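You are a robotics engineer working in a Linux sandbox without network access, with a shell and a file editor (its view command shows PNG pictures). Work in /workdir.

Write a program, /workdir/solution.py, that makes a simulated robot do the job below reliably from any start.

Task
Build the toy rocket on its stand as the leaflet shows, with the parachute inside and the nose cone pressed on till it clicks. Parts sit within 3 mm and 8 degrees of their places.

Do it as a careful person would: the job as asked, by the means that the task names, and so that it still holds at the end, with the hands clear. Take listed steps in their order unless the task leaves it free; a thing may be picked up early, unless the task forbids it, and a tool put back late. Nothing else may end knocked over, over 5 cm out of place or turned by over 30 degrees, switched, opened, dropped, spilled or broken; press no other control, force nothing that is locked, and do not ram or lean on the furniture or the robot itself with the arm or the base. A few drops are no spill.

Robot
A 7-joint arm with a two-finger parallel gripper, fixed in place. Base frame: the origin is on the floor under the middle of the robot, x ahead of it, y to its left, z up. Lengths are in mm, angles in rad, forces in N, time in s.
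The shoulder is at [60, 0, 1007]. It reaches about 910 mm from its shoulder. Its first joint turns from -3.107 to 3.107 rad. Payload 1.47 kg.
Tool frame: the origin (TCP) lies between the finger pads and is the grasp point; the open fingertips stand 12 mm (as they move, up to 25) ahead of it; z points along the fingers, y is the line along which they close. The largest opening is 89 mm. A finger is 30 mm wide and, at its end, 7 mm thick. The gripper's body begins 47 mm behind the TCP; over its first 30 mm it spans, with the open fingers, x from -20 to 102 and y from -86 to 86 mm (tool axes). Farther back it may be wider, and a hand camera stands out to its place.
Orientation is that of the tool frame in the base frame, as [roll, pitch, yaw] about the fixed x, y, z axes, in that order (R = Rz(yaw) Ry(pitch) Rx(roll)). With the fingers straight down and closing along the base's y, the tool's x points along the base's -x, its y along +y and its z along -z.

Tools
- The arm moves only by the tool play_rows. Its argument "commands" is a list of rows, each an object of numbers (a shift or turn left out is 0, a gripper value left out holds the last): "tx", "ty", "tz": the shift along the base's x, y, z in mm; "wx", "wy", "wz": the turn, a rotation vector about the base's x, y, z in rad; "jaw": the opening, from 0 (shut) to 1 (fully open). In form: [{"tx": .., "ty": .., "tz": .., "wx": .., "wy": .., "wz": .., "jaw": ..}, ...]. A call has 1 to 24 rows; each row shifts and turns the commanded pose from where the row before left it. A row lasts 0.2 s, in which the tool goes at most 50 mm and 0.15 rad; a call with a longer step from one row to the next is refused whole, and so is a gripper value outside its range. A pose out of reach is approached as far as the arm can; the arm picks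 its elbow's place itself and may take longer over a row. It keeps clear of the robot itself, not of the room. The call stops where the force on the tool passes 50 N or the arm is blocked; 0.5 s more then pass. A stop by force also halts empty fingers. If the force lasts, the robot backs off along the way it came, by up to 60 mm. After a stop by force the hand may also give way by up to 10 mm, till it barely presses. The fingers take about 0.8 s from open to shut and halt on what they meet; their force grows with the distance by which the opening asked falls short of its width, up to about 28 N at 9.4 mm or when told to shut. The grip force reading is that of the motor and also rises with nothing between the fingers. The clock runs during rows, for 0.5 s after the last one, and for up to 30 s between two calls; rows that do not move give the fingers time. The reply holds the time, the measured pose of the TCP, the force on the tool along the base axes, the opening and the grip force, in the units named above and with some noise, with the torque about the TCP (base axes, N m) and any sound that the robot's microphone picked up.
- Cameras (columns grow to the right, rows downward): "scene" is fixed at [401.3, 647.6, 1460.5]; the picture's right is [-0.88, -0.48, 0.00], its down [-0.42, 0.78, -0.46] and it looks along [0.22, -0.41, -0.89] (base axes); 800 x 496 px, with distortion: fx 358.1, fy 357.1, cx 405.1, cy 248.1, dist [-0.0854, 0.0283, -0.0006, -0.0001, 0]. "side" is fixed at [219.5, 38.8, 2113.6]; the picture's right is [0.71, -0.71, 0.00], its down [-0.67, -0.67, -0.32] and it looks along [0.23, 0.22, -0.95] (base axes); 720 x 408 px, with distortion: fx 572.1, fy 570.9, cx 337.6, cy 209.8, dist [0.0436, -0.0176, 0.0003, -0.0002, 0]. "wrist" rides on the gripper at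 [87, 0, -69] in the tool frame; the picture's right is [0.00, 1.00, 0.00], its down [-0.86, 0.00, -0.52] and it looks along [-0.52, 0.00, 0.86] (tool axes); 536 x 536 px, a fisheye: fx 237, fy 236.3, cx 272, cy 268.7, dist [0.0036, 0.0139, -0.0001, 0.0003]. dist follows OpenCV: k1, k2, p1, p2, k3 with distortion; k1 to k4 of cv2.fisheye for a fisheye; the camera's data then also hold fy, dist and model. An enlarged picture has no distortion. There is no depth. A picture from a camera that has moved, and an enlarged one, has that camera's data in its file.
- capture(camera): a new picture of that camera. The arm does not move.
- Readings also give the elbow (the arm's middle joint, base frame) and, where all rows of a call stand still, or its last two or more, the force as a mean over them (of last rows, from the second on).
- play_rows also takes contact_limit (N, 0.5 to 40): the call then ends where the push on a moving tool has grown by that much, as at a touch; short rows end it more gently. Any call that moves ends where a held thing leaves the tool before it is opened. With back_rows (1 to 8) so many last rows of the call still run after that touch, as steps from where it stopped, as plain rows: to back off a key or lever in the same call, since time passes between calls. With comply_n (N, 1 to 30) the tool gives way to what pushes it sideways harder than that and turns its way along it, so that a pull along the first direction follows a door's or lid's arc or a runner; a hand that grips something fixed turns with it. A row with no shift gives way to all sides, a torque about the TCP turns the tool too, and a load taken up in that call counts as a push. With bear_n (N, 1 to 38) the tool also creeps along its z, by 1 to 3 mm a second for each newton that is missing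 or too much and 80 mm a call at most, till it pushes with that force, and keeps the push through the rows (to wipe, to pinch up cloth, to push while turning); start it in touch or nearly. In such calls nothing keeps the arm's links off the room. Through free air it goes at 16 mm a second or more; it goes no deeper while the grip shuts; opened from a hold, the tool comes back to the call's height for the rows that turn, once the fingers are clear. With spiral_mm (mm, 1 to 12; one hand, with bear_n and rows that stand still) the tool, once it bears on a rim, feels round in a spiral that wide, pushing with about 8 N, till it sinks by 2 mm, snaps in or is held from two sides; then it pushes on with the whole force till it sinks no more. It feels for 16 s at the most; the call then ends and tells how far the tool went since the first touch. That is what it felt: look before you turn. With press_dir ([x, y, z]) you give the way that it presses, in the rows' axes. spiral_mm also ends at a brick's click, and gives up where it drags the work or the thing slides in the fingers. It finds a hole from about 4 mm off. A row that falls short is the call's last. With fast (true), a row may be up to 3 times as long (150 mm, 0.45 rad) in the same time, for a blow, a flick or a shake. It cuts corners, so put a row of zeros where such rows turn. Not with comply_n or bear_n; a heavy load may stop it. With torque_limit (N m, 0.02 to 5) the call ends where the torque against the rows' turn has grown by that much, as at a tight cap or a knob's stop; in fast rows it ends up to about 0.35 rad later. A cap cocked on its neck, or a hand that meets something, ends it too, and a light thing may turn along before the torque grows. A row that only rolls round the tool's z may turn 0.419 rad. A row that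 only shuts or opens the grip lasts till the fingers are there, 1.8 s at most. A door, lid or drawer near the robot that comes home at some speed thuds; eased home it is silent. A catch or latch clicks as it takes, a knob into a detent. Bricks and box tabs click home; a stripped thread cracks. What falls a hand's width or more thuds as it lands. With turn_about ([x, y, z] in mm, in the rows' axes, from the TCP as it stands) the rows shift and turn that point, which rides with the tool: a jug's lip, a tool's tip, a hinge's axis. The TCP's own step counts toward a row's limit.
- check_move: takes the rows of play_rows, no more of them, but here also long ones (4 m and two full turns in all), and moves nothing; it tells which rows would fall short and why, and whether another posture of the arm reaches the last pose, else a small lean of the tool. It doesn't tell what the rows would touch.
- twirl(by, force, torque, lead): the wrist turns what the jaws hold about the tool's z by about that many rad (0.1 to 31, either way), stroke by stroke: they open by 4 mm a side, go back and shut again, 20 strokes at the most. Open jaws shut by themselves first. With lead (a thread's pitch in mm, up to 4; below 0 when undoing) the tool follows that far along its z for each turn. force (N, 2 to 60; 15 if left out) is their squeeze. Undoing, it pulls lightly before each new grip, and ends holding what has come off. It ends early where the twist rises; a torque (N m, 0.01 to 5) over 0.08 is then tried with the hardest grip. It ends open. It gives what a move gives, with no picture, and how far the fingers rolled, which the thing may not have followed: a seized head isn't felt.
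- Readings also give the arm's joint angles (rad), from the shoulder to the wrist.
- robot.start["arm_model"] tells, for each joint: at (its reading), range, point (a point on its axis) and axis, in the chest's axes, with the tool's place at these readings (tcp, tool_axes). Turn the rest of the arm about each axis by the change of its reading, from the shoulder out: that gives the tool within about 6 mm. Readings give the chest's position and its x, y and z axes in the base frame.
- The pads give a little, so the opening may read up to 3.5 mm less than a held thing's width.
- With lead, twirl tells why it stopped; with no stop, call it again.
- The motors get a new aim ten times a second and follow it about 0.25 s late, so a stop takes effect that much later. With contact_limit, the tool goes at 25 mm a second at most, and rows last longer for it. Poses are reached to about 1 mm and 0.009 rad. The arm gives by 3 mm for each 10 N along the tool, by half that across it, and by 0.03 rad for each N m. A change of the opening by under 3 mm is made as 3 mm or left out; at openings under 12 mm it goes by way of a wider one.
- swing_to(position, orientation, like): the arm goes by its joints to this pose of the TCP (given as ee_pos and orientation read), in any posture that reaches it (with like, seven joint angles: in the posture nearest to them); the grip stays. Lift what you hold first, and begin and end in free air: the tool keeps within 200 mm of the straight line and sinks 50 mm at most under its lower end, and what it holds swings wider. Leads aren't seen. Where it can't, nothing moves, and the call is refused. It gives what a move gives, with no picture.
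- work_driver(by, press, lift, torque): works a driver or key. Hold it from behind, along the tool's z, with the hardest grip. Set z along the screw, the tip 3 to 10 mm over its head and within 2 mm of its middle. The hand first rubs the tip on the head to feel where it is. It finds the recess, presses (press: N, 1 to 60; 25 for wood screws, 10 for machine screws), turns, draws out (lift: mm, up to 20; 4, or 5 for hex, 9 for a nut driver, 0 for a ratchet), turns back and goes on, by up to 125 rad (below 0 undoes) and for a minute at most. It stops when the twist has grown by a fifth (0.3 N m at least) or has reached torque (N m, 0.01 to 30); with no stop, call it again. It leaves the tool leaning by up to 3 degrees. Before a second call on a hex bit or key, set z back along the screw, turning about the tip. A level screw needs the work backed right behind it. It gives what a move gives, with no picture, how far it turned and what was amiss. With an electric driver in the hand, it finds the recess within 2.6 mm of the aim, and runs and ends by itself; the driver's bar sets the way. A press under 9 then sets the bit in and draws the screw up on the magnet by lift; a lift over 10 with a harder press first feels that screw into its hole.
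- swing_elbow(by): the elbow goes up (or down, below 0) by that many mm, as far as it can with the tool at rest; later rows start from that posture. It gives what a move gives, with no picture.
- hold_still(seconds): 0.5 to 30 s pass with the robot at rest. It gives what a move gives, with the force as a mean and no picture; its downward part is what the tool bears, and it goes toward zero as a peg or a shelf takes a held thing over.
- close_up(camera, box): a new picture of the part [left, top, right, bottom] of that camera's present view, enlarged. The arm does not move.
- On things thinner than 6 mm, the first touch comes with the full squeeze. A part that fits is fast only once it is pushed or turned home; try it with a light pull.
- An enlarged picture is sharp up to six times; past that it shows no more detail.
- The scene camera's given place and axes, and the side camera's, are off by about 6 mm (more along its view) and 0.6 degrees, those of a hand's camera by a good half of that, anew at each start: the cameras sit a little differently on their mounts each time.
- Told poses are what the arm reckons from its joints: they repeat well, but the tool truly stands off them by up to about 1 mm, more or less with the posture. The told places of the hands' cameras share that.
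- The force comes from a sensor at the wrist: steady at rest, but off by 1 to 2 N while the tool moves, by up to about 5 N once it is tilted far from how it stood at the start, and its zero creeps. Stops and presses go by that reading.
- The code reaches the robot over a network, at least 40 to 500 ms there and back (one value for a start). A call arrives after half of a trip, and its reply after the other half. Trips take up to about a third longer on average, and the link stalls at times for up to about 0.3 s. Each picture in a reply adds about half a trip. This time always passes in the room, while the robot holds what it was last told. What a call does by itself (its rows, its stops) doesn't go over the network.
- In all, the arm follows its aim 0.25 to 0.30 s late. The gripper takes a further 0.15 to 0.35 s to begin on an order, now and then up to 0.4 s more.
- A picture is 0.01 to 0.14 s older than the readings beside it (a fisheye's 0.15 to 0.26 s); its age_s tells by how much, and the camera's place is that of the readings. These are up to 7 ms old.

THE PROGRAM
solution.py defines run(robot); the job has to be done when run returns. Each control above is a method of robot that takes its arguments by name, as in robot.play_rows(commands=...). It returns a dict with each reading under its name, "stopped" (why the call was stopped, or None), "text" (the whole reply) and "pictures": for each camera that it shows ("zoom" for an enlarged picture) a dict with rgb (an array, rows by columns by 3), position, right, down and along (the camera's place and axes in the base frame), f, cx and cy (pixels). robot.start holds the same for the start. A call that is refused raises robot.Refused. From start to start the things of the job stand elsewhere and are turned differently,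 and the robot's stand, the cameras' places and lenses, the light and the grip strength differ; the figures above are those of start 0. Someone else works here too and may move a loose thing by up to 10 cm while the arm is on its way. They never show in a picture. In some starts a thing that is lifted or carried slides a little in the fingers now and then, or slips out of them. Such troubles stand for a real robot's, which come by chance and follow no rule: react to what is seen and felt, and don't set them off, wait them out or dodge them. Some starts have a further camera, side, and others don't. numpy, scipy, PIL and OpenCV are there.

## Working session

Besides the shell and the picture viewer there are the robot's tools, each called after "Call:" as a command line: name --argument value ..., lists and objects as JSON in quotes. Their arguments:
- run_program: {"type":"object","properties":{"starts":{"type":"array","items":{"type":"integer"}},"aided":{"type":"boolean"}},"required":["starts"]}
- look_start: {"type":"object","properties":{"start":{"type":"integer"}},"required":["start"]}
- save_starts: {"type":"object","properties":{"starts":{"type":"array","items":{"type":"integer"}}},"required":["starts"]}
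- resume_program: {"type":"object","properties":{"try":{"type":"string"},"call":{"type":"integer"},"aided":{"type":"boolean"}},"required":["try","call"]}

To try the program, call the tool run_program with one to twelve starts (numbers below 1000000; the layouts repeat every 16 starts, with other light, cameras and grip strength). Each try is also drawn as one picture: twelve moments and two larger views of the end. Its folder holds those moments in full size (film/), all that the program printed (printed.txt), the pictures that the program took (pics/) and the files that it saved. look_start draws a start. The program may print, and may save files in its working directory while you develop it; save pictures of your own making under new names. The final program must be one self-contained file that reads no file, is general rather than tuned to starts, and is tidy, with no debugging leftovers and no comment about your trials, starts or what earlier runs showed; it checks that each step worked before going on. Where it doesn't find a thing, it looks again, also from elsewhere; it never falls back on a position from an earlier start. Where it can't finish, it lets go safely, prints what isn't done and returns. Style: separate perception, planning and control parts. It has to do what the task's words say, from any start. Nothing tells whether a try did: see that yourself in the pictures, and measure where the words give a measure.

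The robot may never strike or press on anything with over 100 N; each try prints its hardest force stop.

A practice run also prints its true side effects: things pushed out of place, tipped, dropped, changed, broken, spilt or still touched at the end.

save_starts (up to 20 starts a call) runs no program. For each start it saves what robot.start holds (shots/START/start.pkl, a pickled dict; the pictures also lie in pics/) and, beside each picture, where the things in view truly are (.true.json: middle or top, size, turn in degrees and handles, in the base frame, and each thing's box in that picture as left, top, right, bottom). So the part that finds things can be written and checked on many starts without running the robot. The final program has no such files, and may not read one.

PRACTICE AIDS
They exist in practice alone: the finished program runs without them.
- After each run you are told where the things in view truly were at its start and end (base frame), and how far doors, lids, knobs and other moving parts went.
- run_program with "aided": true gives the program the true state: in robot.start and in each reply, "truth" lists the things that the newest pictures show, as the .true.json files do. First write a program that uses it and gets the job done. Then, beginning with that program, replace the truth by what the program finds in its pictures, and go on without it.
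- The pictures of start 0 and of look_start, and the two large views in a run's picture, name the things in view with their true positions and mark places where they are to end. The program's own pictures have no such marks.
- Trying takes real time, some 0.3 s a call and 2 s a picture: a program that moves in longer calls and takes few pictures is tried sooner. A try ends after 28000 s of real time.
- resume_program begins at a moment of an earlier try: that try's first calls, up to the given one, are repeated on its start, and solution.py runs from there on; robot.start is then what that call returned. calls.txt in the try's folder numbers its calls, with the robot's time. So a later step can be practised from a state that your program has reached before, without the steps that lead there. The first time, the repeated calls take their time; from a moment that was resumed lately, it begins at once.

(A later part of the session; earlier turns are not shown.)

Call:
run_program --starts '[1]'

```text
start 1: the program ran to its end; ended at 152 s after 100 calls; force stops 0; side effects: rocket fin1 is still touched; picture: runs/014_start1/film.png
truly, at the start (base frame, mm): rocket stand middle [426.0, 325.0, 768.0], turned -51.0 degrees; tail section middle [332.0, 397.0, 776.0], turned 64.0 degrees; rocket fin middle [538.0, 145.0, 778.0], turned -49.0 degrees; rocket fin middle [587.0, 187.0, 778.0], turned -49.0 degrees; rocket fin middle [594.0, 82.0, 778.0], turned -49.0 degrees; rocket fin middle [642.0, 124.0, 778.0], turned -49.0 degrees; body tube middle [342.0, 571.0, 787.0], turned 151.0 degrees; rolled parachute middle [226.0, 427.0, 771.0], turned 74.0 degrees; nose cone middle [245.0, 522.0, 759.0], turned -64.0 degrees; fin holder middle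 [589.0, 136.0, 752.0], turned -49.0 degrees
truly, at the end (base frame, mm): rocket stand middle [426.0, 325.0, 768.0], turned -51.0 degrees; tail section middle [426.0, 325.0, 803.0], turned 40.0 degrees; rocket fin middle [538.0, 145.0, 778.0], turned -49.0 degrees; rocket fin middle [399.0, 303.0, 848.0], turned -141.0 degrees; rocket fin middle [593.0, 82.0, 778.0], turned -49.0 degrees; rocket fin middle [454.0, 348.0, 795.0], turned 40.0 degrees; body tube middle [342.0, 571.0, 787.0], turned 151.0 degrees; rolled parachute middle [226.0, 427.0, 771.0], turned 74.0 degrees; nose cone middle [245.0, 522.0, 759.0], turned -64.0 degrees; leaflet middle [626.0, 458.0, 873.0], turned -59.0 degrees; fin holder middle [589.0, 135.0, 752.0], turned -49.0 degrees
Not done: the fin did not go in
```

```bash
cd /workdir; ls dev dev/src runs; wc -l dev/src/*; cat dev/build.sh; cat dev/src/00_head.py dev/src/10_geometry.py dev/src/20_parts.py
```

```text
dev:
base0.py
build.sh
chk_hand.py
data.py
m1.pkl
m1.py
m2.pkl
m2.py
m3.pkl
m3.py
m4.py
m5.py
metro.py
mont.py
ov.py
src
t_cal.py
t_col.py
t_find.py
t_leaf.py
t_plan.py
truth.py
x_collect.py
x_dbg.py
x_none.py

dev/src:
00_head.py
10_geometry.py
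20_parts.py
30_camera.py
40_survey.py
45_refine.py
50_kinematics.py
60_plan.py
70_arm.py
80_job.py

runs:
002_start0
003_start0
004_start0
005_start0
006_start3
007_start0
008_start16
008_start17
008_start18
008_start19
008_start20
008_start21
008_start22
008_start23
009_start17
009_start24
009_start25
009_start26
009_start27
009_start28
009_start29
009_start30
009_start31
010_start1
011_start1
012_start1
013_start1
014_start1
    8 dev/src/00_head.py
  177 dev/src/10_geometry.py
  232 dev/src/20_parts.py
  184 dev/src/30_camera.py
  164 dev/src/40_survey.py
   65 dev/src/45_refine.py
   94 dev/src/50_kinematics.py
  242 dev/src/60_plan.py
  158 dev/src/70_arm.py
  229 dev/src/80_job.py
 1553 total
#!/bin/bash
# usage: build.sh [extra file appended after the sources]
cd /workdir/dev; cat src/*.py $1 > /workdir/solution.py; python3 -m py_compile /workdir/solution.py
import copy
import itertools
import math

import cv2
import numpy as np
from scipy.spatial.transform import Rotation

# ======================================================================================
# Geometry
# ======================================================================================

UP = np.array([0.0, 0.0, 1.0])


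def unit(v):
    v = np.asarray(v, float)
    return v / np.maximum(np.linalg.norm(v, axis=-1, keepdims=True), 1e-12)


def turn(vector):
    """Rotation matrix of a rotation vector."""
    return Rotation.from_rotvec(np.asarray(vector, float)).as_matrix()


def turn_vector(matrix):
    return Rotation.from_matrix(matrix).as_rotvec()


def heading(angle):
    return np.array([math.cos(angle), math.sin(angle), 0.0])


def bearing(v):
    return math.atan2(v[1], v[0])


def wrap(angle, period=2 * math.pi):
    return (angle + period / 2) % period - period / 2


def angle_between(a, b):
    return math.acos(float(np.clip(unit(a) @ unit(b), -1, 1)))


def align(a, b):
    """The smallest rotation that takes direction a to direction b."""
    return turn(unit(np.cross(a, b)) * angle_between(a, b))


class Pose:
    """A rigid transform. `a @ b` chains two of them, `a(points)` maps points."""

    def __init__(self, R=None, p=(0, 0, 0)):
        self.R = np.eye(3) if R is None else np.asarray(R, float)
        self.p = np.array(p, float)

    @staticmethod
    def upright(x, y, z, yaw=0.0):
        return Pose(turn(UP * yaw), (x, y, z))

    def __matmul__(self, other):
        return Pose(self.R @ other.R, self(other.p))

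    def __call__(self, points):
        return np.asarray(points, float) @ self.R.T + self.p

    def inv(self):
        return Pose(self.R.T, -self.R.T @ self.p)

    def shifted(self, step):
        return Pose(self.R, self.p + step)

    def turned(self, rotation, about=None):
        about = self.p if about is None else about
        return Pose(rotation @ self.R, about + rotation @ (self.p - about))

    def between(self, other, share):
        rotation = turn(share * turn_vector(other.R @ self.R.T))
        return Pose(rotation @ self.R, self.p + share * (other.p - self.p))

    @property
    def yaw(self):
        return bearing(self.R[:, 0])

    @property
    def axis(self):
        return self.R[:, 2]


class Shape:
    """A part as a camera sees it: sharp edges, a turned outline, and faces that hide things."""

    def __init__(self):
        self.points = np.zeros((0, 3))
        self.tangents = np.zeros((0, 3))
        self.profile = np.zeros((0, 4))
        self.faces = np.zeros((0, 3, 3))

    def _add(self, points, tangents):
        self.points = np.vstack([self.points, points])
        self.tangents = np.vstack([self.tangents, tangents])
        return self

    def line(self, a, b, step=1.0):
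        a, b = np.array(a, float), np.array(b, float)
        count = max(2, int(round(np.linalg.norm(b - a) / step)))
        share = (np.arange(count)[:, None] + 0.5) / count
        return self._add(a + share * (b - a), np.tile(unit(b - a), (count, 1)))

    def chain(self, corners, step=1.0, closed=False):
        corners = list(corners) + ([corners[0]] if closed else [])
        for a, b in zip(corners, corners[1:]):
            self.line(a, b, step)
        return self

    def ring(self, radius, z, count=72, start=0.0, span=2 * math.pi):
        a = start + span * (np.arange(count) + 0.5) / count
        c, s = np.cos(a), np.sin(a)
        return self._add(np.c_[radius * c, radius * s, z + 0 * a], np.c_[-s, c, 0 * a])

    def flank(self, profile, step=1.5):
        """A turned surface (radius, height; rising) whose outline depends on the view."""
        profile = np.array(profile, float)
        for a, b in zip(profile, profile[1:]):
            count = max(1, int(round(np.linalg.norm(b - a) / step)))
            share = (np.arange(count)[:, None] + 0.5) / count
            normal = unit([b[1] - a[1], a[0] - b[0]])
            self.profile = np.vstack([self.profile, np.c_[a + share * (b - a), np.tile(normal, (count, 1))]])
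        return self

    def _loft(self, low, high):
        low, high = np.array(low, float), np.array(high, float)
        after_low, after_high = np.roll(low, -1, 0), np.roll(high, -1, 0)
        self.faces = np.concatenate([self.faces, np.stack([low, after_low, high], 1),
                                     np.stack([high, after_low, after_high], 1)])

    def turned_solid(self, profile, sides=20):
        a = np.arange(sides) * 2 * math.pi / sides
        rings = [np.c_[r * np.cos(a), r * np.sin(a), z + 0 * a] for r, z in profile]
        for low, high in zip(rings, rings[1:]):
            self._loft(low, high)
        return self

    def prism(self, low, high):
        """A convex solid between two polygons."""
        self._loft(low, high)
        for cap in (low, high):
            fan = [[cap[0], b, c] for b, c in zip(cap[1:], cap[2:])]
            self.faces = np.concatenate([self.faces, np.array(fan, float)])
        return self

    def box(self, x, y, z):
        base = [(x[0], y[0]), (x[1], y[0]), (x[1], y[1]), (x[0], y[1])]
        return self.prism([(*c, z[0]) for c in base], [(*c, z[1]) for c in base])

    def outline(self, eye):
        """Points and tangents of all edges, hidden ones included, for an eye in the part's frame."""
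        points, tangents = [self.points], [self.tangents]
        r, z, nr, nz = self.profile.T
        cosine = (r - nz * (eye[2] - z) / np.maximum(nr, 1e-6)) / max(math.hypot(eye[0], eye[1]), 1e-6)
        ok = np.abs(cosine) < 0.97
        for side in (-1, 1):
            a = bearing(eye) + side * np.arccos(cosine[ok])
            p = np.c_[r[ok] * np.cos(a), r[ok] * np.sin(a), z[ok]]
            normal = np.c_[nr[ok] * np.cos(a), nr[ok] * np.sin(a), nz[ok]]
            points.append(p)
            tangents.append(unit(np.cross(normal, p - eye)))
        return np.vstack(points), np.vstack(tangents)


def hidden(eye, points, faces, slack=0.4):
    """Which points lie behind one of the triangles, seen from the eye."""
    if not len(faces) or not len(points):
        return np.zeros(len(points), bool)
    a, b, c = (faces - eye).transpose(1, 0, 2)
    ab, bc, ca = np.cross(a, b), np.cross(b, c), np.cross(c, a)
    volume = np.einsum('ij,ij->i', ab, c)
    keep = np.abs(volume) > 1e-6
    rays = (points - eye).astype(np.float32)
    u, v, w = (rays @ (m[keep] / volume[keep, None]).T.astype(np.float32) for m in (ab, bc, ca))
    beyond = 1 + slack / np.linalg.norm(rays, axis=1, keepdims=True)
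    return ((u >= 0) & (v >= 0) & (w >= 0) & (u + v + w > beyond)).any(1)


# ======================================================================================
# The kit and the hand, measured in mm
# ======================================================================================

TABLE = 740.0                       # height of the table's top
QUARTER = math.pi / 2


class Solid:
    """A box, or the cylinder along z that just fits into it, for collision tests."""

    def __init__(self, x, y, z, turned=False, pose=None):
        self.spans = np.array([x, y, z], float)
        self.turned = turned
        self.pose = pose or Pose()
        self.skins = {}

    @staticmethod
    def cylinder(radius, low, high):
        return Solid((-radius, radius), (-radius, radius), (low, high), turned=True)

    def at(self, pose):
        other = copy.copy(self)
        other.pose = pose @ self.pose
        return other

    def distance(self, points):
        half = (self.spans[:, 1] - self.spans[:, 0]) / 2
        q = np.abs((points - self.pose.p) @ self.pose.R - self.spans.mean(1))
        if self.turned:
            q, half = np.stack([np.hypot(q[..., 0], q[..., 1]), q[..., 2]], -1), half[1:]
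        q = q - half
        return np.linalg.norm(np.maximum(q, 0), axis=-1) + np.minimum(q.max(-1), 0)

    def skin(self, step):
        """Points on the surface, about `step` apart."""
        if step not in self.skins:
            ticks = [np.linspace(a, b, max(2, math.ceil((b - a) / step) + 1)) for a, b in self.spans]
            if self.turned:
                size = self.spans[0, 1]
                around = np.linspace(0, 2 * math.pi, max(12, math.ceil(2 * math.pi * size / step)), endpoint=False)
                points = [size * heading(a) + UP * z for a in around for z in ticks[2]] + [UP * z for z in self.spans[2]]
            else:
                grid = np.stack(np.meshgrid(*ticks), -1).reshape(-1, 3)
                points = grid[((grid == self.spans[:, 0]) | (grid == self.spans[:, 1])).any(1)]
            self.skins[step] = np.array(points)
        return self.pose(self.skins[step])


class Part:
    """A kind of thing: its looks, its bulk, and the ways in which it can rest on the table."""

    def __init__(self, name, shape, solids, colour, period=0.0, lying=()):
        self.name, self.shape, self.solids, self.colour = name, shape, solids, colour
        self.period = period        # the turn about its z that leaves it as it was; 0 if round
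        self.skin = np.vstack([solid.skin(9.0) for solid in solids])
        self.centre = (self.skin.min(0) + self.skin.max(0)) / 2
        self.height = self.skin[:, 2].max()
        self.rests = [Pose(None, -self.centre * [1, 1, 0])]
        self.rests += [Pose(turn(tilt), UP * height - turn(tilt) @ self.centre) for tilt, height in lying]

    def distance(self, points):
        return np.min([solid.distance(points) for solid in self.solids], axis=0)


def make_stand():
    def square(half, z):
        return [(half, half, z), (-half, half, z), (-half, -half, z), (half, -half, z)]
    foot, neck, tip = square(4, 26), square(4, 51.7), square(2.33, 56)
    shape = Shape().ring(60, 12, 100).ring(58, 14, 100).ring(60, 3.7, 60).ring(17, 25.2, 50).ring(16.4, 26, 50)
    for corners in (foot, neck, tip):
        shape.chain(corners, 0.7, closed=True)
    for corners in zip(foot, neck, tip):
        shape.chain(corners)
    shape.prism(foot, neck).prism(neck, tip)
    shape.turned_solid([(0, 0), (60, 0), (60, 12), (58, 14), (17, 14), (17, 25.2), (16.4, 26), (0, 26)])
    solids = [Solid.cylinder(60, 0, 14), Solid.cylinder(17, 14, 26), Solid.cylinder(5, 26, 56)]
    return Part('stand', shape, solids, 'dark', QUARTER)


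def make_tail():
    shape, rim, gap = Shape(), 20.93, math.asin(1.75 / 21)
    mouth = [(rim, -1.75), (16.92, -1.75), (16.92, -4.25), (12.05, -4.25),
             (12.05, 4.25), (16.92, 4.25), (16.92, 1.75), (rim, 1.75)]
    for k in range(4):
        slot = Pose.upright(0, 0, 0, k * QUARTER)
        shape.chain(slot([(x, y, 56) for x, y in mouth]), 0.8)
        shape.chain(slot([(rim, -1.75, 56), (rim, -1.75, 4), (rim, 1.75, 4), (rim, 1.75, 56)]), 2.0)
        shape.ring(21, 56, 18, k * QUARTER + gap, QUARTER - 2 * gap)
    shape.ring(21, 0.5, 60).ring(11.5, 71, 36).ring(10, 73, 48)
    shape.flank([(21, 0), (21, 56)], 2.0).flank([(11.5, 56), (11.5, 71)])
    shape.turned_solid([(0, 0), (20.9, 0), (20.9, 56), (11.4, 56), (11.4, 71), (9.9, 73), (0, 73)], 24)
    solids = [Solid.cylinder(21, 0, 56), Solid.cylinder(11.5, 56, 73)]
    return Part('tail section', shape, solids, 'dark', QUARTER, [((0, QUARTER, 0), 21)])


def make_fin():
    """The origin is under the free face of the bar that runs in the slot; x points to the fin's tip."""
    bar, half, plate, top = 4.12, 3.82, 1.46, 51.2
    outline = [(bar, top), (10.45, top), (47.5, 19.65), (47.5, 0), (bar, 0)]
    shape = Shape()
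    for s in (-1, 1):
        shape.chain([(x, s * plate, z) for x, z in outline])
        shape.chain([(bar, s * plate, top), (bar, s * half, top), (0, s * half, top), (0, s * half, 2.6),
                     (1.2, s * 2.8, 0)])
        shape.line((bar, s * half, top), (bar, s * half, 2.6))
    for x, y, z in ((0, half, top), (1.2, 2.8, 0), (47.5, plate, 19.65), (47.5, plate, 0), (bar, half, top)):
        shape.line((x, -y, z), (x, y, z), 0.4)
    shape.prism(*[[(x, y, z) for x, z in outline] for y in (0.03 - plate, plate - 0.03)])
    shape.box((0.03, bar - 0.03), (0.03 - half, half - 0.03), (2.6, top))
    solids = [Solid((0, 11), (-4, 4), (0, top)), Solid((11, 30), (-2, 2), (0, 44)), Solid((30, 47.5), (-2, 2), (0, 29))]
    return Part('fin', shape, solids, 'red', 2 * math.pi, [((side * QUARTER, 0, 0), 2.8) for side in (-1, 1)])


def make_tube():
    shape = Shape().ring(21, 0.5, 60).ring(21, 18.3, 60).ring(21, 83.5, 60).ring(21, 94.6, 80)
    shape.ring(17.8, 94.4, 80).ring(17.8, 83.4, 50).flank([(21, 0.5), (21, 94.6)], 2.0)
    shape.turned_solid([(0, 0), (20.9, 0), (20.9, 94.6), (17.9, 94.4), (17.9, 18), (0, 18)], 24)
    return Part('body tube', shape, [Solid.cylinder(21, 0, 95)], 'white', 0, [((0, QUARTER, 0), 21)])


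def make_parachute():
    shape = Shape().ring(15.3, 2, 40).ring(14.8, 61.8, 60).ring(16, 28.5, 40).ring(15.7, 33.5, 40)
    shape.flank([(15.55, 2), (15.55, 60)], 2.0)
    shape.turned_solid([(0, 2), (15.2, 2), (15.2, 60), (14.5, 61.8), (0, 61.8)])
    return Part('parachute', shape, [Solid.cylinder(16, 0, 62)], 'orange', 0, [((0, QUARTER, 0), 16)])


def make_nose():
    plug = [(16, 0), (17.5, 1.9), (17.5, 12)]
    ogive = [(21, 12), (21, 28), (19.6, 41), (16.2, 53.3), (10.4, 65.3), (2.7, 74)]
    shape = Shape().ring(16, 0, 60).ring(21, 12, 72).ring(2.7, 74, 12).flank(plug, 1.0).flank(ogive, 1.0)
    shape.turned_solid([(0, 0)] + [(r - 0.1, z) for r, z in plug + ogive] + [(0, 74)])
    solids = [Solid.cylinder(17.5, 0, 12), Solid.cylinder(21, 12, 42), Solid.cylinder(17, 42, 60),
              Solid.cylinder(9, 60, 74)]
    return Part('nose cone', shape, solids, 'red', 0, [((0, 1.72, 0), 19.3)])


FIN_PLACES = [Pose(None, (x - 21.75, y, 12)) for x in (-42, 42) for y in (-32, 32)]


def make_holder():
    shape = Shape().chain([(-85, -60, 12), (85, -60, 12), (85, 60, 12), (-85, 60, 12)], 3.0, closed=True)
    solids = [Solid((-85, 85), (-60, 60), (0, 12))]
    for place in FIN_PLACES:
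        x, y, _ = place.p
        solids.append(Solid((x + 12, x + 40), (y - 9, y + 9), (12, 24)))
        for side in (-1, 1):
            shape.box((x + 12, x + 40), (y + side * 1.8, y + side * 9), (12, 24))
    return Part('fin holder', shape, solids, 'wood', math.pi)


def make_leaflet():
    """The origin is the middle of the board's foot; x points from the reader to the back."""
    lean = Pose(turn([0, 0.42, 0]))
    corners = lean([(0, -210, 310), (0, -210, 0), (0, 210, 0), (0, 210, 310)])
    solids = [Solid((0, 12), (-210, 210), (0, 312), pose=lean), Solid((0, 195), (-210, 210), (0, 10)),
              Solid((40, 150), (-210, 210), (10, 90))]
    return Part('leaflet', Shape().chain(corners, 6.0), solids, 'white', math.pi)


STAND, TAIL, FIN, TUBE = make_stand(), make_tail(), make_fin(), make_tube()
PARACHUTE, NOSE, HOLDER, LEAFLET = make_parachute(), make_nose(), make_holder(), make_leaflet()

FULL_OPENING = 88.8
CAMERA_MOUNT = Pose(Rotation.from_euler('zy', [QUARTER, -0.5438]).as_matrix(), (86.7, 0, -70))


def finger_setback(width):
    """The fingers swing on links, so their tips draw back as they open."""
    return 55 - math.sqrt(55 ** 2 - (width / 2 - 9.16) ** 2)


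def fingertip(width):
    return 23.2 - finger_setback(width)


def hand_shape(width):
    """The fingers' outline and the faces of the hand that block the camera's view (tool frame)."""
    shape, back = Shape(), finger_setback(width)
    for side in (-1, 1):
        finger = Pose(np.diag([1, side, 1]), (0, side * width / 2, -back))
        for a, b in (((16.25, 2.2, 21.16), (16.25, 6.6, 21.16)), ((16.25, 6.88, 18), (16.25, 6.88, 7)),
                     ((8.26, 13.83, 10), (8.26, 13.83, -12)), ((8.26, 9, 12.15), (8.26, 13.3, 12.15)),
                     ((12, -0.06, 22.35), (-12, -0.06, 22.35)), ((-14.2, -0.06, 20), (-14.2, -0.06, -10))):
            shape.line(finger(a), finger(b), 0.6)
        for x, y, z in (((-14.1, 14.1), (0.05, 1.6), (-13, 22.2)), ((-16.1, 16.1), (1.6, 6.8), (-15, 21.1)),
                        ((-8.2, 8.2), (6.8, 13.7), (-15, 12)), ((-16, 16), (1.6, 26), (-50, -15))):
            shape.box(x, side * (width / 2 + np.array(y)), np.array(z) - back)
    return shape.box((-20, 22), (-52, 52), (-90, -46))


def hand_solids(width):
    """The fingers, and the rest of the hand with the wrist (tool frame)."""
    tip, half = fingertip(width), width / 2
    fingers, rest = [], []
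    for side in (-1, 1):
        def span(a, b):
            return sorted((side * a, side * b))
        fingers.append(Solid((-16.3, 16.3), span(half, half + 7), (tip - 38, tip)))
        fingers.append(Solid((-9, 9), span(half + 7, half + 14), (tip - 38, tip - 10)))
        rest.append(Solid((-17, 17), span(half + 2, half + 22), (tip - 54, tip - 38)))
        rest.append(Solid((-17, 17), span(min(half + 2, 20), half + 38), (-80, tip - 54)))
    rest += [Solid((-20, 22), (-52, 52), (-80, -47)), Solid((-38, 38), (-52, 52), (-150, -80)),
             Solid((-14, 14), (-14, 14), (-16, 14), pose=CAMERA_MOUNT), Solid((38, 80), (-6, 6), (-125, -80)),
             Solid((-62, -38), (-20, 20), (-135, -78)), Solid.cylinder(46, -290, -150)]
    return fingers, rest


class Thing:
    """A part at a pose. `slack` is by how much that pose may be off."""

    def __init__(self, part, pose=None, slack=8.0):
        self.part, self.pose, self.slack = part, pose, slack
        self.base = self.place = None       # what it is fitted on, and its pose in that thing's frame

    @property
    def centre(self):
        return self.pose(self.part.centre)

    @property
    def upright(self):
        return self.pose.axis[2] > 0.9

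    @property
    def solids(self):
        return [solid.at(self.pose) for solid in self.part.solids]

    @property
    def faces(self):
        return self.pose(self.part.shape.faces)
```

```bash
cd /workdir; cat dev/src/30_camera.py dev/src/45_refine.py
```

```text
# ======================================================================================
# Perception: pictures and edge fitting
# ======================================================================================

class Picture:
    """A picture with its lens and its pose (columns: right, down, along) in some frame."""

    def __init__(self, data, pose=None):
        self.data = data
        self.rgb = np.asarray(data['rgb'])
        if pose is None:
            axes = np.array([data['right'], data['down'], data['along']], float).T
            pose = Pose(Rotation.from_matrix(axes).as_matrix(), data['position'])
        self.pose = pose
        self.focal = np.array([data['f'], data.get('fy', data['f'])], float)
        self.centre = np.array([data['cx'], data['cy']], float)
        self.model = data.get('model')
        self.dist = np.asarray(data.get('dist', np.zeros(5)), float)
        self.cache = {}

    def seen_in(self, frame):
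        """The same picture, with its pose given in another frame."""
        other = Picture(self.data, frame.inv() @ self.pose)
        other.cache = self.cache
        return other

    def project(self, points):
        q = (np.asarray(points, float) - self.pose.p) @ self.pose.R
        xy, depth = q[..., :2], q[..., 2:]
        if self.model == 'fisheye':
            r = np.maximum(np.linalg.norm(xy, axis=-1, keepdims=True), 1e-9)
            t = np.arctan2(r, depth)
            flat = xy / r * t * (1 + sum(k * t ** (2 * i + 2) for i, k in enumerate(self.dist[:4])))
            valid = t < 1.1
        else:
            flat = xy / np.maximum(depth, 1e-3)
            valid = depth > 1.0
            if self.model is not None:
                k1, k2, p1, p2, k3 = self.dist
                x, y = flat[..., :1], flat[..., 1:]
                valid &= x * x + y * y < 4.0
                r2 = np.minimum(x * x + y * y, 4.0)
                flat = flat * (1 + r2 * (k1 + r2 * (k2 + r2 * k3))) + np.concatenate(
                    [2 * p1 * x * y + p2 * (r2 + 2 * x * x), p1 * (r2 + 2 * y * y) + 2 * p2 * x * y], -1)
        return np.where(valid, flat * self.focal + self.centre, -1e4)

    def shows(self, pixels, margin=2):
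        size = np.array(self.rgb.shape[1::-1])
        return ((pixels >= margin) & (pixels <= size - 1 - margin)).all(-1)

    def tones(self):
        """The picture with its dark tones stretched, so that edges in shadow count too."""
        if 'tones' not in self.cache:
            smooth = cv2.GaussianBlur(self.rgb.astype(np.float32), (0, 0), 0.9)
            self.cache['tones'] = 8 * (smooth + 8) ** 0.62
        return self.cache['tones']

    def edge_maps(self, blur):
        """Edge strength (0 to 1) for eight directions of the normal, spread by `blur` pixels."""
        if blur not in self.cache:
            gx, gy = (cv2.Sobel(self.tones(), cv2.CV_32F, *d, scale=1 / 8) for d in ((1, 0), (0, 1)))
            xx, xy, yy = (gx * gx).sum(2), (gx * gy).sum(2), (gy * gy).sum(2)
            disc = cv2.getStructuringElement(cv2.MORPH_ELLIPSE, (2 * blur + 1,) * 2)
            maps = []
            for a in np.arange(8) * math.pi / 8:
                c, s = math.cos(a), math.sin(a)
                across = np.sqrt(np.maximum(c * c * xx + 2 * c * s * xy + s * s * yy, 0))
                along = np.sqrt(np.maximum(s * s * xx - 2 * c * s * xy + c * c * yy, 0))
                strength = np.maximum(across - 1.3 * along - 0.8, 0)
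                strength = cv2.dilate(strength / (strength + 3.0), disc)
                maps.append(cv2.GaussianBlur(strength, (0, 0), 0.6 * blur + 0.3))
            self.cache[blur] = np.array(maps, np.float32)
        return self.cache[blur]


class Sighting:
    """A shape to be found in a picture, with the faces of other things that may hide it."""

    def __init__(self, shape, picture, screens=()):
        self.shape, self.picture = shape, picture
        self.screens = np.concatenate([np.zeros((0, 3, 3)), *screens])

    def edges(self, pose):
        """The edge points in view (part's frame), their pixels and their normals in the picture."""
        eye = pose.inv()(self.picture.pose.p)
        points, tangents = self.shape.outline(eye)
        pixels = self.picture.project(pose(points))
        keep = self.picture.shows(pixels, 5) & (np.abs((unit(points - eye) * tangents).sum(1)) < 0.985)
        keep[keep] = ~hidden(eye, points[keep], self.shape.faces)
        keep[keep] = ~hidden(self.picture.pose.p, pose(points[keep]), self.screens)
        along = unit(self.picture.project(pose(points[keep] + 0.1 * tangents[keep])) - pixels[keep])
        return points[keep], pixels[keep], np.c_[-along[:, 1], along[:, 0]]

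    def measure(self, pixels, normals, reach):
        """For each edge point: the offset (pixels) to the likeliest edge nearby, and its weight."""
        steps = np.arange(-math.ceil(reach) - 1, math.ceil(reach) + 1.01, 0.5)
        along = np.c_[normals[:, 1], -normals[:, 0]]
        profile = 0
        for side in (-2, 0, 2):
            grid = (pixels + side * along)[:, None] + steps[None, :, None] * normals[:, None]
            profile = profile + cv2.remap(self.picture.tones(), grid.astype(np.float32), None,
                                          cv2.INTER_LINEAR, borderMode=cv2.BORDER_REPLICATE) / 3
        slope = np.linalg.norm(profile[:, 2:] - profile[:, :-2], axis=2)
        before, here, after, steps = slope[:, :-2], slope[:, 1:-1], slope[:, 2:], steps[2:-2]
        worth = np.maximum(here - 1.2, 0)
        worth = worth / (worth + 4.0) * ((here >= before) & (here > after))
        best = np.argmax(worth * np.exp(-(steps / reach) ** 2), axis=1)
        rows = np.arange(len(best))
        b, h, a = before[rows, best], here[rows, best], after[rows, best]
        fine = np.clip(0.25 * (b - a) / np.minimum(b - 2 * h + a, -1e-6), -0.25, 0.25)
        return steps[best] + fine, worth[rows, best]


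def edge_scores(sightings, pose, shifts, blur):
    """How well the shape's edges lie on the pictures' edges, for each of many shifts of its pose."""
    total, count = np.zeros(len(shifts)), 0
    for sighting in sightings:
        points, _, normals = sighting.edges(pose)
        thin = slice(None, None, max(1, len(points) // 160))
        points, normals = points[thin], normals[thin]
        pixels = sighting.picture.project(pose(points) + shifts[:, None])
        maps = sighting.picture.edge_maps(blur)
        direction = np.round(np.arctan2(normals[:, 1], normals[:, 0]) / (math.pi / 8)).astype(int) % 8
        u, v = np.clip(np.round(pixels), 0, [maps.shape[2] - 1, maps.shape[1] - 1]).astype(int).transpose(2, 0, 1)
        total += (maps[direction, v, u] * sighting.picture.shows(pixels)).sum(1)
        count += len(points)
    return total / max(count, 20)


def best_matches(sightings, poses, reach, directions):
    """The poses, each shifted by up to `reach` mm along the directions to fit best; the best first."""
    picture = sightings[0].picture
    step = max(6 * np.linalg.norm(poses[0].p - picture.pose.p) / picture.focal[0], reach / 14)
    ticks = np.arange(-round(reach / step), round(reach / step) + 1) * step
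    shifts = np.stack(np.meshgrid(*[ticks] * len(directions)), -1).reshape(-1, len(directions)) @ np.array(directions)
    scores = np.array([edge_scores(sightings, pose, shifts, 3) for pose in poses])
    return [poses[k].shifted(shifts[np.argmax(scores[k])]) for k in np.argsort(-scores.max(1))]


def fit_pose(sightings, pose, pivot, spread, reaches=(9, 6, 4, 3, 2.5, 2, 2)):
    """Moves `pose` till the shape's edges lie on the pictures' edges.

    `spread` says how far it is likely to move: along the axes of the frame `pivot` (mm), and about
    them (rad). Returns the pose and the share of the edge points that lie on an edge.
    """
    stiffness = np.diag(1 / np.asarray(spread, float) ** 2)
    moved, local, share = np.zeros(6), pivot.inv() @ pose, 0.0
    for reach in reaches:
        rows, offsets, weights = [], [], []
        for sighting in sightings:
            points, pixels, normals = sighting.edges(pose)
            if len(points) < 3:
                continue
            offset, weight = sighting.measure(pixels, normals, reach)
            placed = pose(points)
            slope = np.stack([((sighting.picture.project(placed + 0.05 * e) - pixels) * normals).sum(1) / 0.05
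                              for e in np.eye(3)], 1)
            rows.append(np.c_[slope @ pivot.R, np.cross(placed - pivot(moved[:3]), slope) @ pivot.R])
            offsets.append(offset)
            weights.append(weight)
        if sum(map(len, rows)) < 15:
            return pose, 0.0
        rows, offsets, weights = np.vstack(rows), np.concatenate(offsets), np.concatenate(weights)
        step = np.zeros(6)
        for scale in (reach, reach / 2, reach / 3, reach / 3):
            w = 0.2 * weights / (1 + ((offsets - rows @ step) / scale) ** 2) ** 2
            step = np.linalg.solve(rows.T @ (rows * w[:, None]) + stiffness,
                                   rows.T @ (w * offsets) - stiffness @ moved)
        moved = np.r_[moved[:3] + step[:3], turn_vector(turn(step[3:]) @ turn(moved[3:]))]
        pose = pivot @ Pose(turn(moved[3:]), moved[:3]) @ local
        share = float(np.mean((np.abs(offsets - rows @ step) < 1.3) & (weights > 0.1)))
    return pose, share


def fit_mount(pictures, width):
    """The hand camera's true pose in the tool frame, from enlarged pictures of the two fingers."""
    sightings = [Sighting(hand_shape(width), Picture(picture.data, CAMERA_MOUNT)) for picture in pictures]
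    guesses = [Pose(None, CAMERA_MOUNT.axis * depth) for depth in range(-9, 10, 3)]
    guesses = best_matches(sightings, guesses, 11, CAMERA_MOUNT.R.T[:2])[:3]
    fits = [fit_pose(sightings, guess, CAMERA_MOUNT, [4, 4, 4, 0.007, 0.007, 0.007], (16, 12, 9, 6, 4, 3, 2.5, 2, 2))
            for guess in guesses]
    hand, share = max(fits, key=lambda fit: fit[1])
    return hand.inv() @ CAMERA_MOUNT, share


# ======================================================================================
# Perception: exact poses from enlarged pictures
# ======================================================================================

def spun(pose, angle):
    """The pose, turned about its own z."""
    return pose @ Pose.upright(0, 0, 0, angle)


def fit_resting(part, pose, picture, screens, reach, rough):
    """Fits a part that rests on something level, within `reach` mm of `pose`. If `rough`, its turn is open."""
    sightings, centre = [Sighting(part.shape, picture, screens)], pose(part.centre)
    standing = pose.axis[2] > 0.9
    guesses = [pose]
    if rough and (not standing or part.period > QUARTER):
        turns = [end + angle for end in ((0,) if standing else (0, math.pi)) for angle in np.arange(-4, 5) * 0.07]
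        guesses = [pose.turned(turn(UP * angle), centre) for angle in turns]
    guesses = best_matches(sightings, guesses, reach, np.eye(3)[:2])[:2]
    fits = []
    for guess in guesses:
        if standing:
            pivot, spread = Pose(None, guess(part.centre)), [8, 8, 1, 0.004, 0.004, 0.15 if part.period else 1e-4]
        else:
            across = unit(np.cross(guess.axis, UP))
            pivot = Pose(np.c_[np.cross(across, guess.axis), across, guess.axis], guess(part.centre))
            spread = [1.5, 8, 8, 0.15, 0.04, 0.15 if part.period else 1e-4]
        fit = fit_pose(sightings, guess, pivot, spread)
        if rough and part.period == QUARTER:
            spins = best_matches(sightings, [spun(fit[0], a) for a in np.arange(12) * QUARTER / 12], 0, [UP])
            fit = max((fit_pose(sightings, spin, pivot, spread) for spin in spins[:3]), key=lambda entry: entry[1])
        fits.append(fit)
    pose, share = max(fits, key=lambda entry: entry[1])
    if part is TUBE and not standing and redness(picture, pose(UP * 86)) > redness(picture, pose(UP * 9)):
        return fit_resting(part, pose.turned(turn(UP * math.pi), pose(part.centre)), picture, screens, 3, False)
    return pose, share


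def redness(picture, point):
    u, v = np.clip(picture.project(point), 4, np.array(picture.rgb.shape[1::-1]) - 5).astype(int)
    red, green, _ = picture.rgb[v - 4:v + 5, u - 4:u + 5].mean((0, 1)) + 4
    return math.log(red / green)


def fit_holder(pose, picture, screens):
    """The holder's pose, the right way round, and how well each of its four places shows a fin."""
    pose, share = fit_resting(HOLDER, pose, picture, screens, 14, True)
    ways = []
    for way in (pose, spun(pose, math.pi)):
        cheeks = [*screens, way(HOLDER.shape.faces)]
        ways.append((way, [fit_resting(FIN, way @ place, picture, cheeks, 2, False) for place in FIN_PLACES]))
    pose, fins = max(ways, key=lambda entry: sum(fit[1] for fit in entry[1]))
    return pose, share, fins


def fit_held(part, offset, picture, width):
    """Fits the part in the fingers, where it may have slid from `offset`. All is in the tool frame."""
    sightings = [Sighting(part.shape, picture, [hand_shape(width).faces])]
    flat = part is FIN
    spread = [3, 0.2 if flat else 0.5, 3, 0.004 if flat else 0.015, 0.06, 0.004 if flat else 0.04]
    guesses = [offset.turned(turn([0, angle, 0]), np.zeros(3)) for angle in np.arange(-3, 4) * 0.06]
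    guesses = [offset] + best_matches(sightings, guesses, 9, np.eye(3)[::2])[:2]
    fits = [fit_pose(sightings, guess, Pose(None, UP * 8), spread) for guess in guesses]
    return max([(fits[0][0], fits[0][1] + 0.03)] + fits[1:], key=lambda entry: entry[1])
```

```bash
cd /workdir; cat dev/src/40_survey.py dev/src/50_kinematics.py
```

```text
# ======================================================================================
# Perception: finding things on the table
# ======================================================================================

def ramp(values, zero, one):
    return np.clip((values - zero) / (one - zero), 0, 1)


def colour_maps(rgb):
    """How much each pixel looks like each of the kit's colours, with the blue table as the yardstick."""
    smooth = cv2.GaussianBlur(rgb.astype(np.float32), (0, 0), 0.8) + 4
    red, green, blue = np.log(smooth).transpose(2, 0, 1)
    warm, yellow, light = red - green, green - blue, smooth.max(2)
    table = (warm + yellow < -0.27) & (light > 60)
    if table.mean() > 0.03:
        warm, yellow = warm - np.median(warm[table]) - 0.26, yellow - np.median(yellow[table]) - 0.19
        light = light / np.median(light[table])
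    else:
        light = light / 160
    tint = warm + yellow
    grey = ramp(np.abs(warm) + np.abs(yellow), 0.32, 0.2)
    return {'table': ramp(tint, -0.22, -0.34) * ramp(tint, -1.0, -0.8) * ramp(light, 0.5, 0.68),
            'dark': np.maximum(ramp(light, 0.68, 0.5) * ramp(tint, 0.3, 0.15), grey * ramp(light, 1.0, 0.8)),
            'white': grey * ramp(light, 0.8, 1.0),
            'red': ramp(warm - 0.6 * np.maximum(yellow, 0), 0.3, 0.6),
            'orange': ramp(tint, 0.5, 1.1) * ramp(yellow - 0.4 * warm, -0.05, 0.15),
            'wood': ramp(yellow, 0.12, 0.25) * ramp(tint, 1.4, 1.0)}


def silhouette(picture, solids, grow=0):
    mask = np.zeros(picture.rgb.shape[:2], np.uint8)
    for solid in solids:
        pixels = picture.project(solid.skin(20))
        pixels = pixels[pixels[:, 0] > -1e3].round().astype(np.int32)
        if len(pixels) > 2:
            hull = cv2.convexHull(pixels)
            cv2.fillConvexPoly(mask, hull, 1)
            cv2.polylines(mask, [hull], True, 1, 1 + 2 * grow)
    return mask > 0


class Overview:
    """A whole picture of the hand camera, sorted by colour."""

    def __init__(self, picture, hand):
        self.picture = picture
        self.colours = colour_maps(picture.rgb)
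        rows, columns = np.indices(picture.rgb.shape[:2])
        x, y = (columns - picture.centre[0]) / picture.focal[0], (rows - picture.centre[1]) / picture.focal[1]
        self.open = (np.hypot(x, y) < 1.08) & (y < 0.58) & ~silhouette(picture, hand, 3)


class Evidence:
    """What some overviews tell about one kind of part, leaving out what the other things cover."""

    def __init__(self, part, views, others):
        solids = [solid for other in others for solid in other.solids]
        self.part, self.pictures = part, [view.picture for view in views]
        share = 0.45 if part is TUBE else 0.65
        self.images = [share * view.colours[part.colour] + (1 - share) * (1 - view.colours['table']) for view in views]
        self.masks = [view.open & ~silhouette(view.picture, solids, 1) for view in views]

    def score(self, pose):
        """By how much the part's outline holds more of its colour than the surroundings do (up to 1),
        and how many whole outlines' worth of it are in view."""
        solids = Thing(self.part, pose).solids
        inside, around, seen = [], [], 0.0
        for picture, image, mask in zip(self.pictures, self.images, self.masks):
            outline = silhouette(picture, solids)
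            inside.append(image[outline & mask])
            around.append(image[silhouette(picture, solids, 6) & ~silhouette(picture, solids, 2) & mask])
            seen += len(inside[-1]) / max(outline.sum(), 1)
        inside, around = np.concatenate(inside), np.concatenate(around)
        return float(inside.sum() / (len(inside) + 40) - (around.sum() + 10) / (len(around) + 20)), seen

    def climb(self, pose):
        """The best score and pose near the given one."""
        best = self.score(pose)[0], pose
        for step in (8, 4):
            trials = [best[1].shifted(step * heading(k * QUARTER)) for k in range(4)]
            best = max([best] + [(self.score(trial)[0], trial) for trial in trials], key=lambda entry: entry[0])
        return best

    def candidates(self, table, step=5.0):
        """Poses on the table where level cuts through the part hold its colour, and the rims around don't."""
        part = self.part
        grid = plane_grid(np.maximum(table.corners.min(0), -950), np.minimum(table.corners.max(0), 1050), step)
        allowed = table.depth(grid) > max(8, 0.5 * np.ptp(part.skin[:, :2], axis=0).min() - 10)
        half = step * math.ceil((np.linalg.norm((part.skin - part.centre), axis=1).max() + 20) / step)
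        patch = plane_grid((-half, -half), (half, half), step)
        for rest in part.rests:
            if rest.axis[2] < 0.9:
                levels, span = [rest(part.centre)[2]], 2 * math.pi
            else:
                levels = [6] if part in (STAND, HOLDER, LEAFLET) else part.height * np.array([0.1, 0.4, 0.7])
                span = part.period if part.period > QUARTER else 0.1
            poses = [Pose.upright(0, 0, TABLE, yaw) @ rest for yaw in np.arange(0, span, 0.13 if half > 100 else 0.26)]
            scores = np.zeros((len(poses), *allowed.shape), np.float32)
            for level in levels:
                cut = blend_views(self.pictures, self.images, self.masks, grid + UP * level)
                for score, pose in zip(scores, poses):
                    distance = part.distance(pose.inv()(patch + UP * level))
                    inside, around = distance < 0, (distance > 3) & (distance < 17)
                    score += cv2.filter2D(cut, -1, inside / inside.sum() - around / around.sum()) * allowed
            for _ in range(3):
                k, row, column = np.unravel_index(np.argmax(scores), scores.shape)
                yield poses[k].shifted(grid[row, column] * [1, 1, 0])
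                scores[:, np.linalg.norm(grid - grid[row, column], axis=-1) < 45] = 0

    def search(self, table):
        """Likely poses of the part with their scores, the best first."""
        rough = sorted(self.candidates(table), key=lambda pose: -self.score(pose)[0])
        return sorted(map(self.climb, rough[:4]), key=lambda entry: -entry[0])


def find_leaflet(views, table):
    """The leaflet's pose, and the share of its outline that lies on edges."""
    sightings = [Sighting(LEAFLET.shape, view.picture) for view in views]
    guesses = []
    for pose in Evidence(LEAFLET, views, []).candidates(table, 10.0):
        centre = pose(LEAFLET.centre)
        facing = 0 if pose.R[:, 0] @ (centre - SHOULDER) > 0 else math.pi
        guesses += [pose.turned(turn(UP * (facing + angle)), centre) for angle in np.arange(-4, 5) * 0.035]
    guesses = best_matches(sightings, guesses, 60, np.eye(3)[:2])[:3]
    return max((fit_pose(sightings, guess, guess, [10, 10, 0.5, 0.001, 0.001, 0.03], (5, 4, 3, 2)) for guess in guesses),
               key=lambda fit: fit[1])


def blend_views(pictures, images, masks, points):
    """The mean of the images at a grid of points, over the pictures that show them."""
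    total, count = 0.03, 0.1
    for picture, image, mask in zip(pictures, images, masks):
        pixels = picture.project(points).astype(np.float32)
        total = total + cv2.remap((image * mask).astype(np.float32), pixels, None, cv2.INTER_LINEAR)
        count = count + cv2.remap(mask.astype(np.float32), pixels, None, cv2.INTER_LINEAR)
    return total / count


def plane_grid(low, high, step):
    x, y = np.meshgrid(np.arange(low[0], high[0] + 1, step), np.arange(low[1], high[1] + 1, step))
    return np.stack([x, y, np.full(x.shape, TABLE)], -1)


class TableTop:
    """The outline of the blue table."""

    def __init__(self, views):
        grid = plane_grid((-700, -1300), (1400, 1300), 10)
        blue = blend_views(*zip(*[(view.picture, view.colours['table'], view.open) for view in views]), grid)
        blue = cv2.morphologyEx((blue > 0.6).astype(np.uint8), cv2.MORPH_OPEN, np.ones((3, 3)))
        count, labels, stats, _ = cv2.connectedComponentsWithStats(blue)
        self.corners = None
        if count > 1 and stats[1:, cv2.CC_STAT_AREA].max() > 300:
            points = grid[labels == 1 + np.argmax(stats[1:, cv2.CC_STAT_AREA])]
            self.corners = cv2.convexHull(points[:, :2].astype(np.float32))[:, 0].astype(float)

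    def depth(self, points):
        """How far inside the outline the points are."""
        sides = unit(np.roll(self.corners, -1, 0) - self.corners)
        inward = np.c_[-sides[:, 1], sides[:, 0]]
        return (np.asarray(points)[..., :2] @ inward.T - (self.corners * inward).sum(1)).min(-1)


# ======================================================================================
# Planning: reach, clearance and routes
# ======================================================================================

SHOULDER = np.array([60.0, 0.0, 1007.0])
DOWNWARD = np.diag([1.0, -1.0, -1.0])


def azimuth(point):
    return bearing(point - SHOULDER)


def radius(point):
    return math.hypot(*(point - SHOULDER)[:2])


def stance_of(pose, near_twist=0.0):
    """A tool pose as (x, y, z, lean about the outward line, lean about the sideways line, twist).

    The angles count from the line that runs out from the shoulder, so the twist goes with the
    last joint, and a straight line between two stances never winds the wrist past its end.
    """
    local = turn(-UP * azimuth(pose.p)) @ pose.R
    lean = align(-UP, local[:, 2])
    twist = bearing((lean.T @ local)[:, 0])
    return np.r_[pose.p, turn_vector(lean)[:2], near_twist + wrap(twist - near_twist)]


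def pose_of(stance):
    point = np.asarray(stance[:3], float)
    return Pose(turn(UP * azimuth(point)) @ turn([stance[3], stance[4], 0]) @ turn(UP * stance[5]) @ DOWNWARD, point)


class Kinematics:
    """The arm's joints, from the model that the robot gives."""

    def __init__(self, start):
        model = start['arm_model']
        chest = np.array(start['chest position'], float)
        self.rest, self.limits = np.array(model['at']), np.array(model['range']) + [0.04, -0.04]
        self.points, self.axes = np.array(model['point']) + chest, unit(model['axis'])
        self.tool = Pose(Rotation.from_matrix(np.array(model['tool_axes']).T).as_matrix(), model['tcp'] + chest)

    def forward(self, joints):
        """The tool's pose, and a point and the axis of each joint."""
        turns = turn(self.axes * (joints - self.rest)[:, None])
        R, p, points, axes = np.eye(3), np.zeros(3), [], []
        for rotation, point, axis in zip(turns, self.points, self.axes):
            points.append(R @ point + p)
            axes.append(R @ axis)
            R = R @ rotation
            p = points[-1] - R @ point
        return Pose(R, p) @ self.tool, np.array(points), np.array(axes)

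    def solve(self, pose, joints, rounds=25):
        """Joint angles near the given ones for a pose, and by how much (about mm) they miss it."""
        joints, miss = np.array(joints, float), np.inf
        for _ in range(rounds):
            tool, points, axes = self.forward(joints)
            error = np.r_[pose.p - tool.p, 300 * turn_vector(pose.R @ tool.R.T)]
            miss = np.linalg.norm(error)
            if miss < 0.5:
                break
            jacobian = np.c_[np.cross(axes, tool.p - points), 300 * axes].T
            for _ in range(2):
                step = jacobian.T @ np.linalg.solve(jacobian @ jacobian.T + 150 * np.eye(6), error)
                stuck = ((joints <= self.limits[:, 0]) & (step < 0)) | ((joints >= self.limits[:, 1]) & (step > 0))
                if not stuck.any():
                    break
                jacobian[:, stuck] = 0
            joints = np.clip(joints + step / max(1, np.abs(step).max() / 0.4), *self.limits.T)
        return joints, miss

    def posture(self, pose, spare=6.0):
        """Elbow-up joint angles for a pose, or None if it is not in easy reach."""
        if np.linalg.norm(pose.p - 247 * pose.axis - SHOULDER) > 725:
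            return None
        goal = stance_of(pose)
        joints = np.array([azimuth(pose.p), 0.2, 0, 1.9, 0, math.pi - 2.1, np.clip(-goal[5], -3, 3)])
        home = stance_of(self.forward(joints)[0], goal[5])
        for share in (0.25, 0.5, 0.75):
            joints, _ = self.solve(pose_of(home + share * (goal - home)), joints, 3)
        joints, miss = self.solve(pose, joints)
        points = self.forward(joints)[1]
        stretch = np.linalg.norm(points[5] - points[1])
        easy = abs(joints[2]) < 1.5 and joints[1] < 1.4 and 185 < stretch < 648.9 - spare
        return joints if miss < 1.0 and easy else None

    def awkwardness(self, joints):
        """A cost for postures near the end of the arm's reach or of the last joint's range."""
        points = self.forward(joints)[1]
        stretch = np.linalg.norm(points[5] - points[1])
        return float(1.5 * ramp(stretch, 625, 645) + ramp(stretch, 260, 185) + 1.5 * ramp(abs(joints[6]), 2.7, 3.0)
                     + abs(joints[2]))
```

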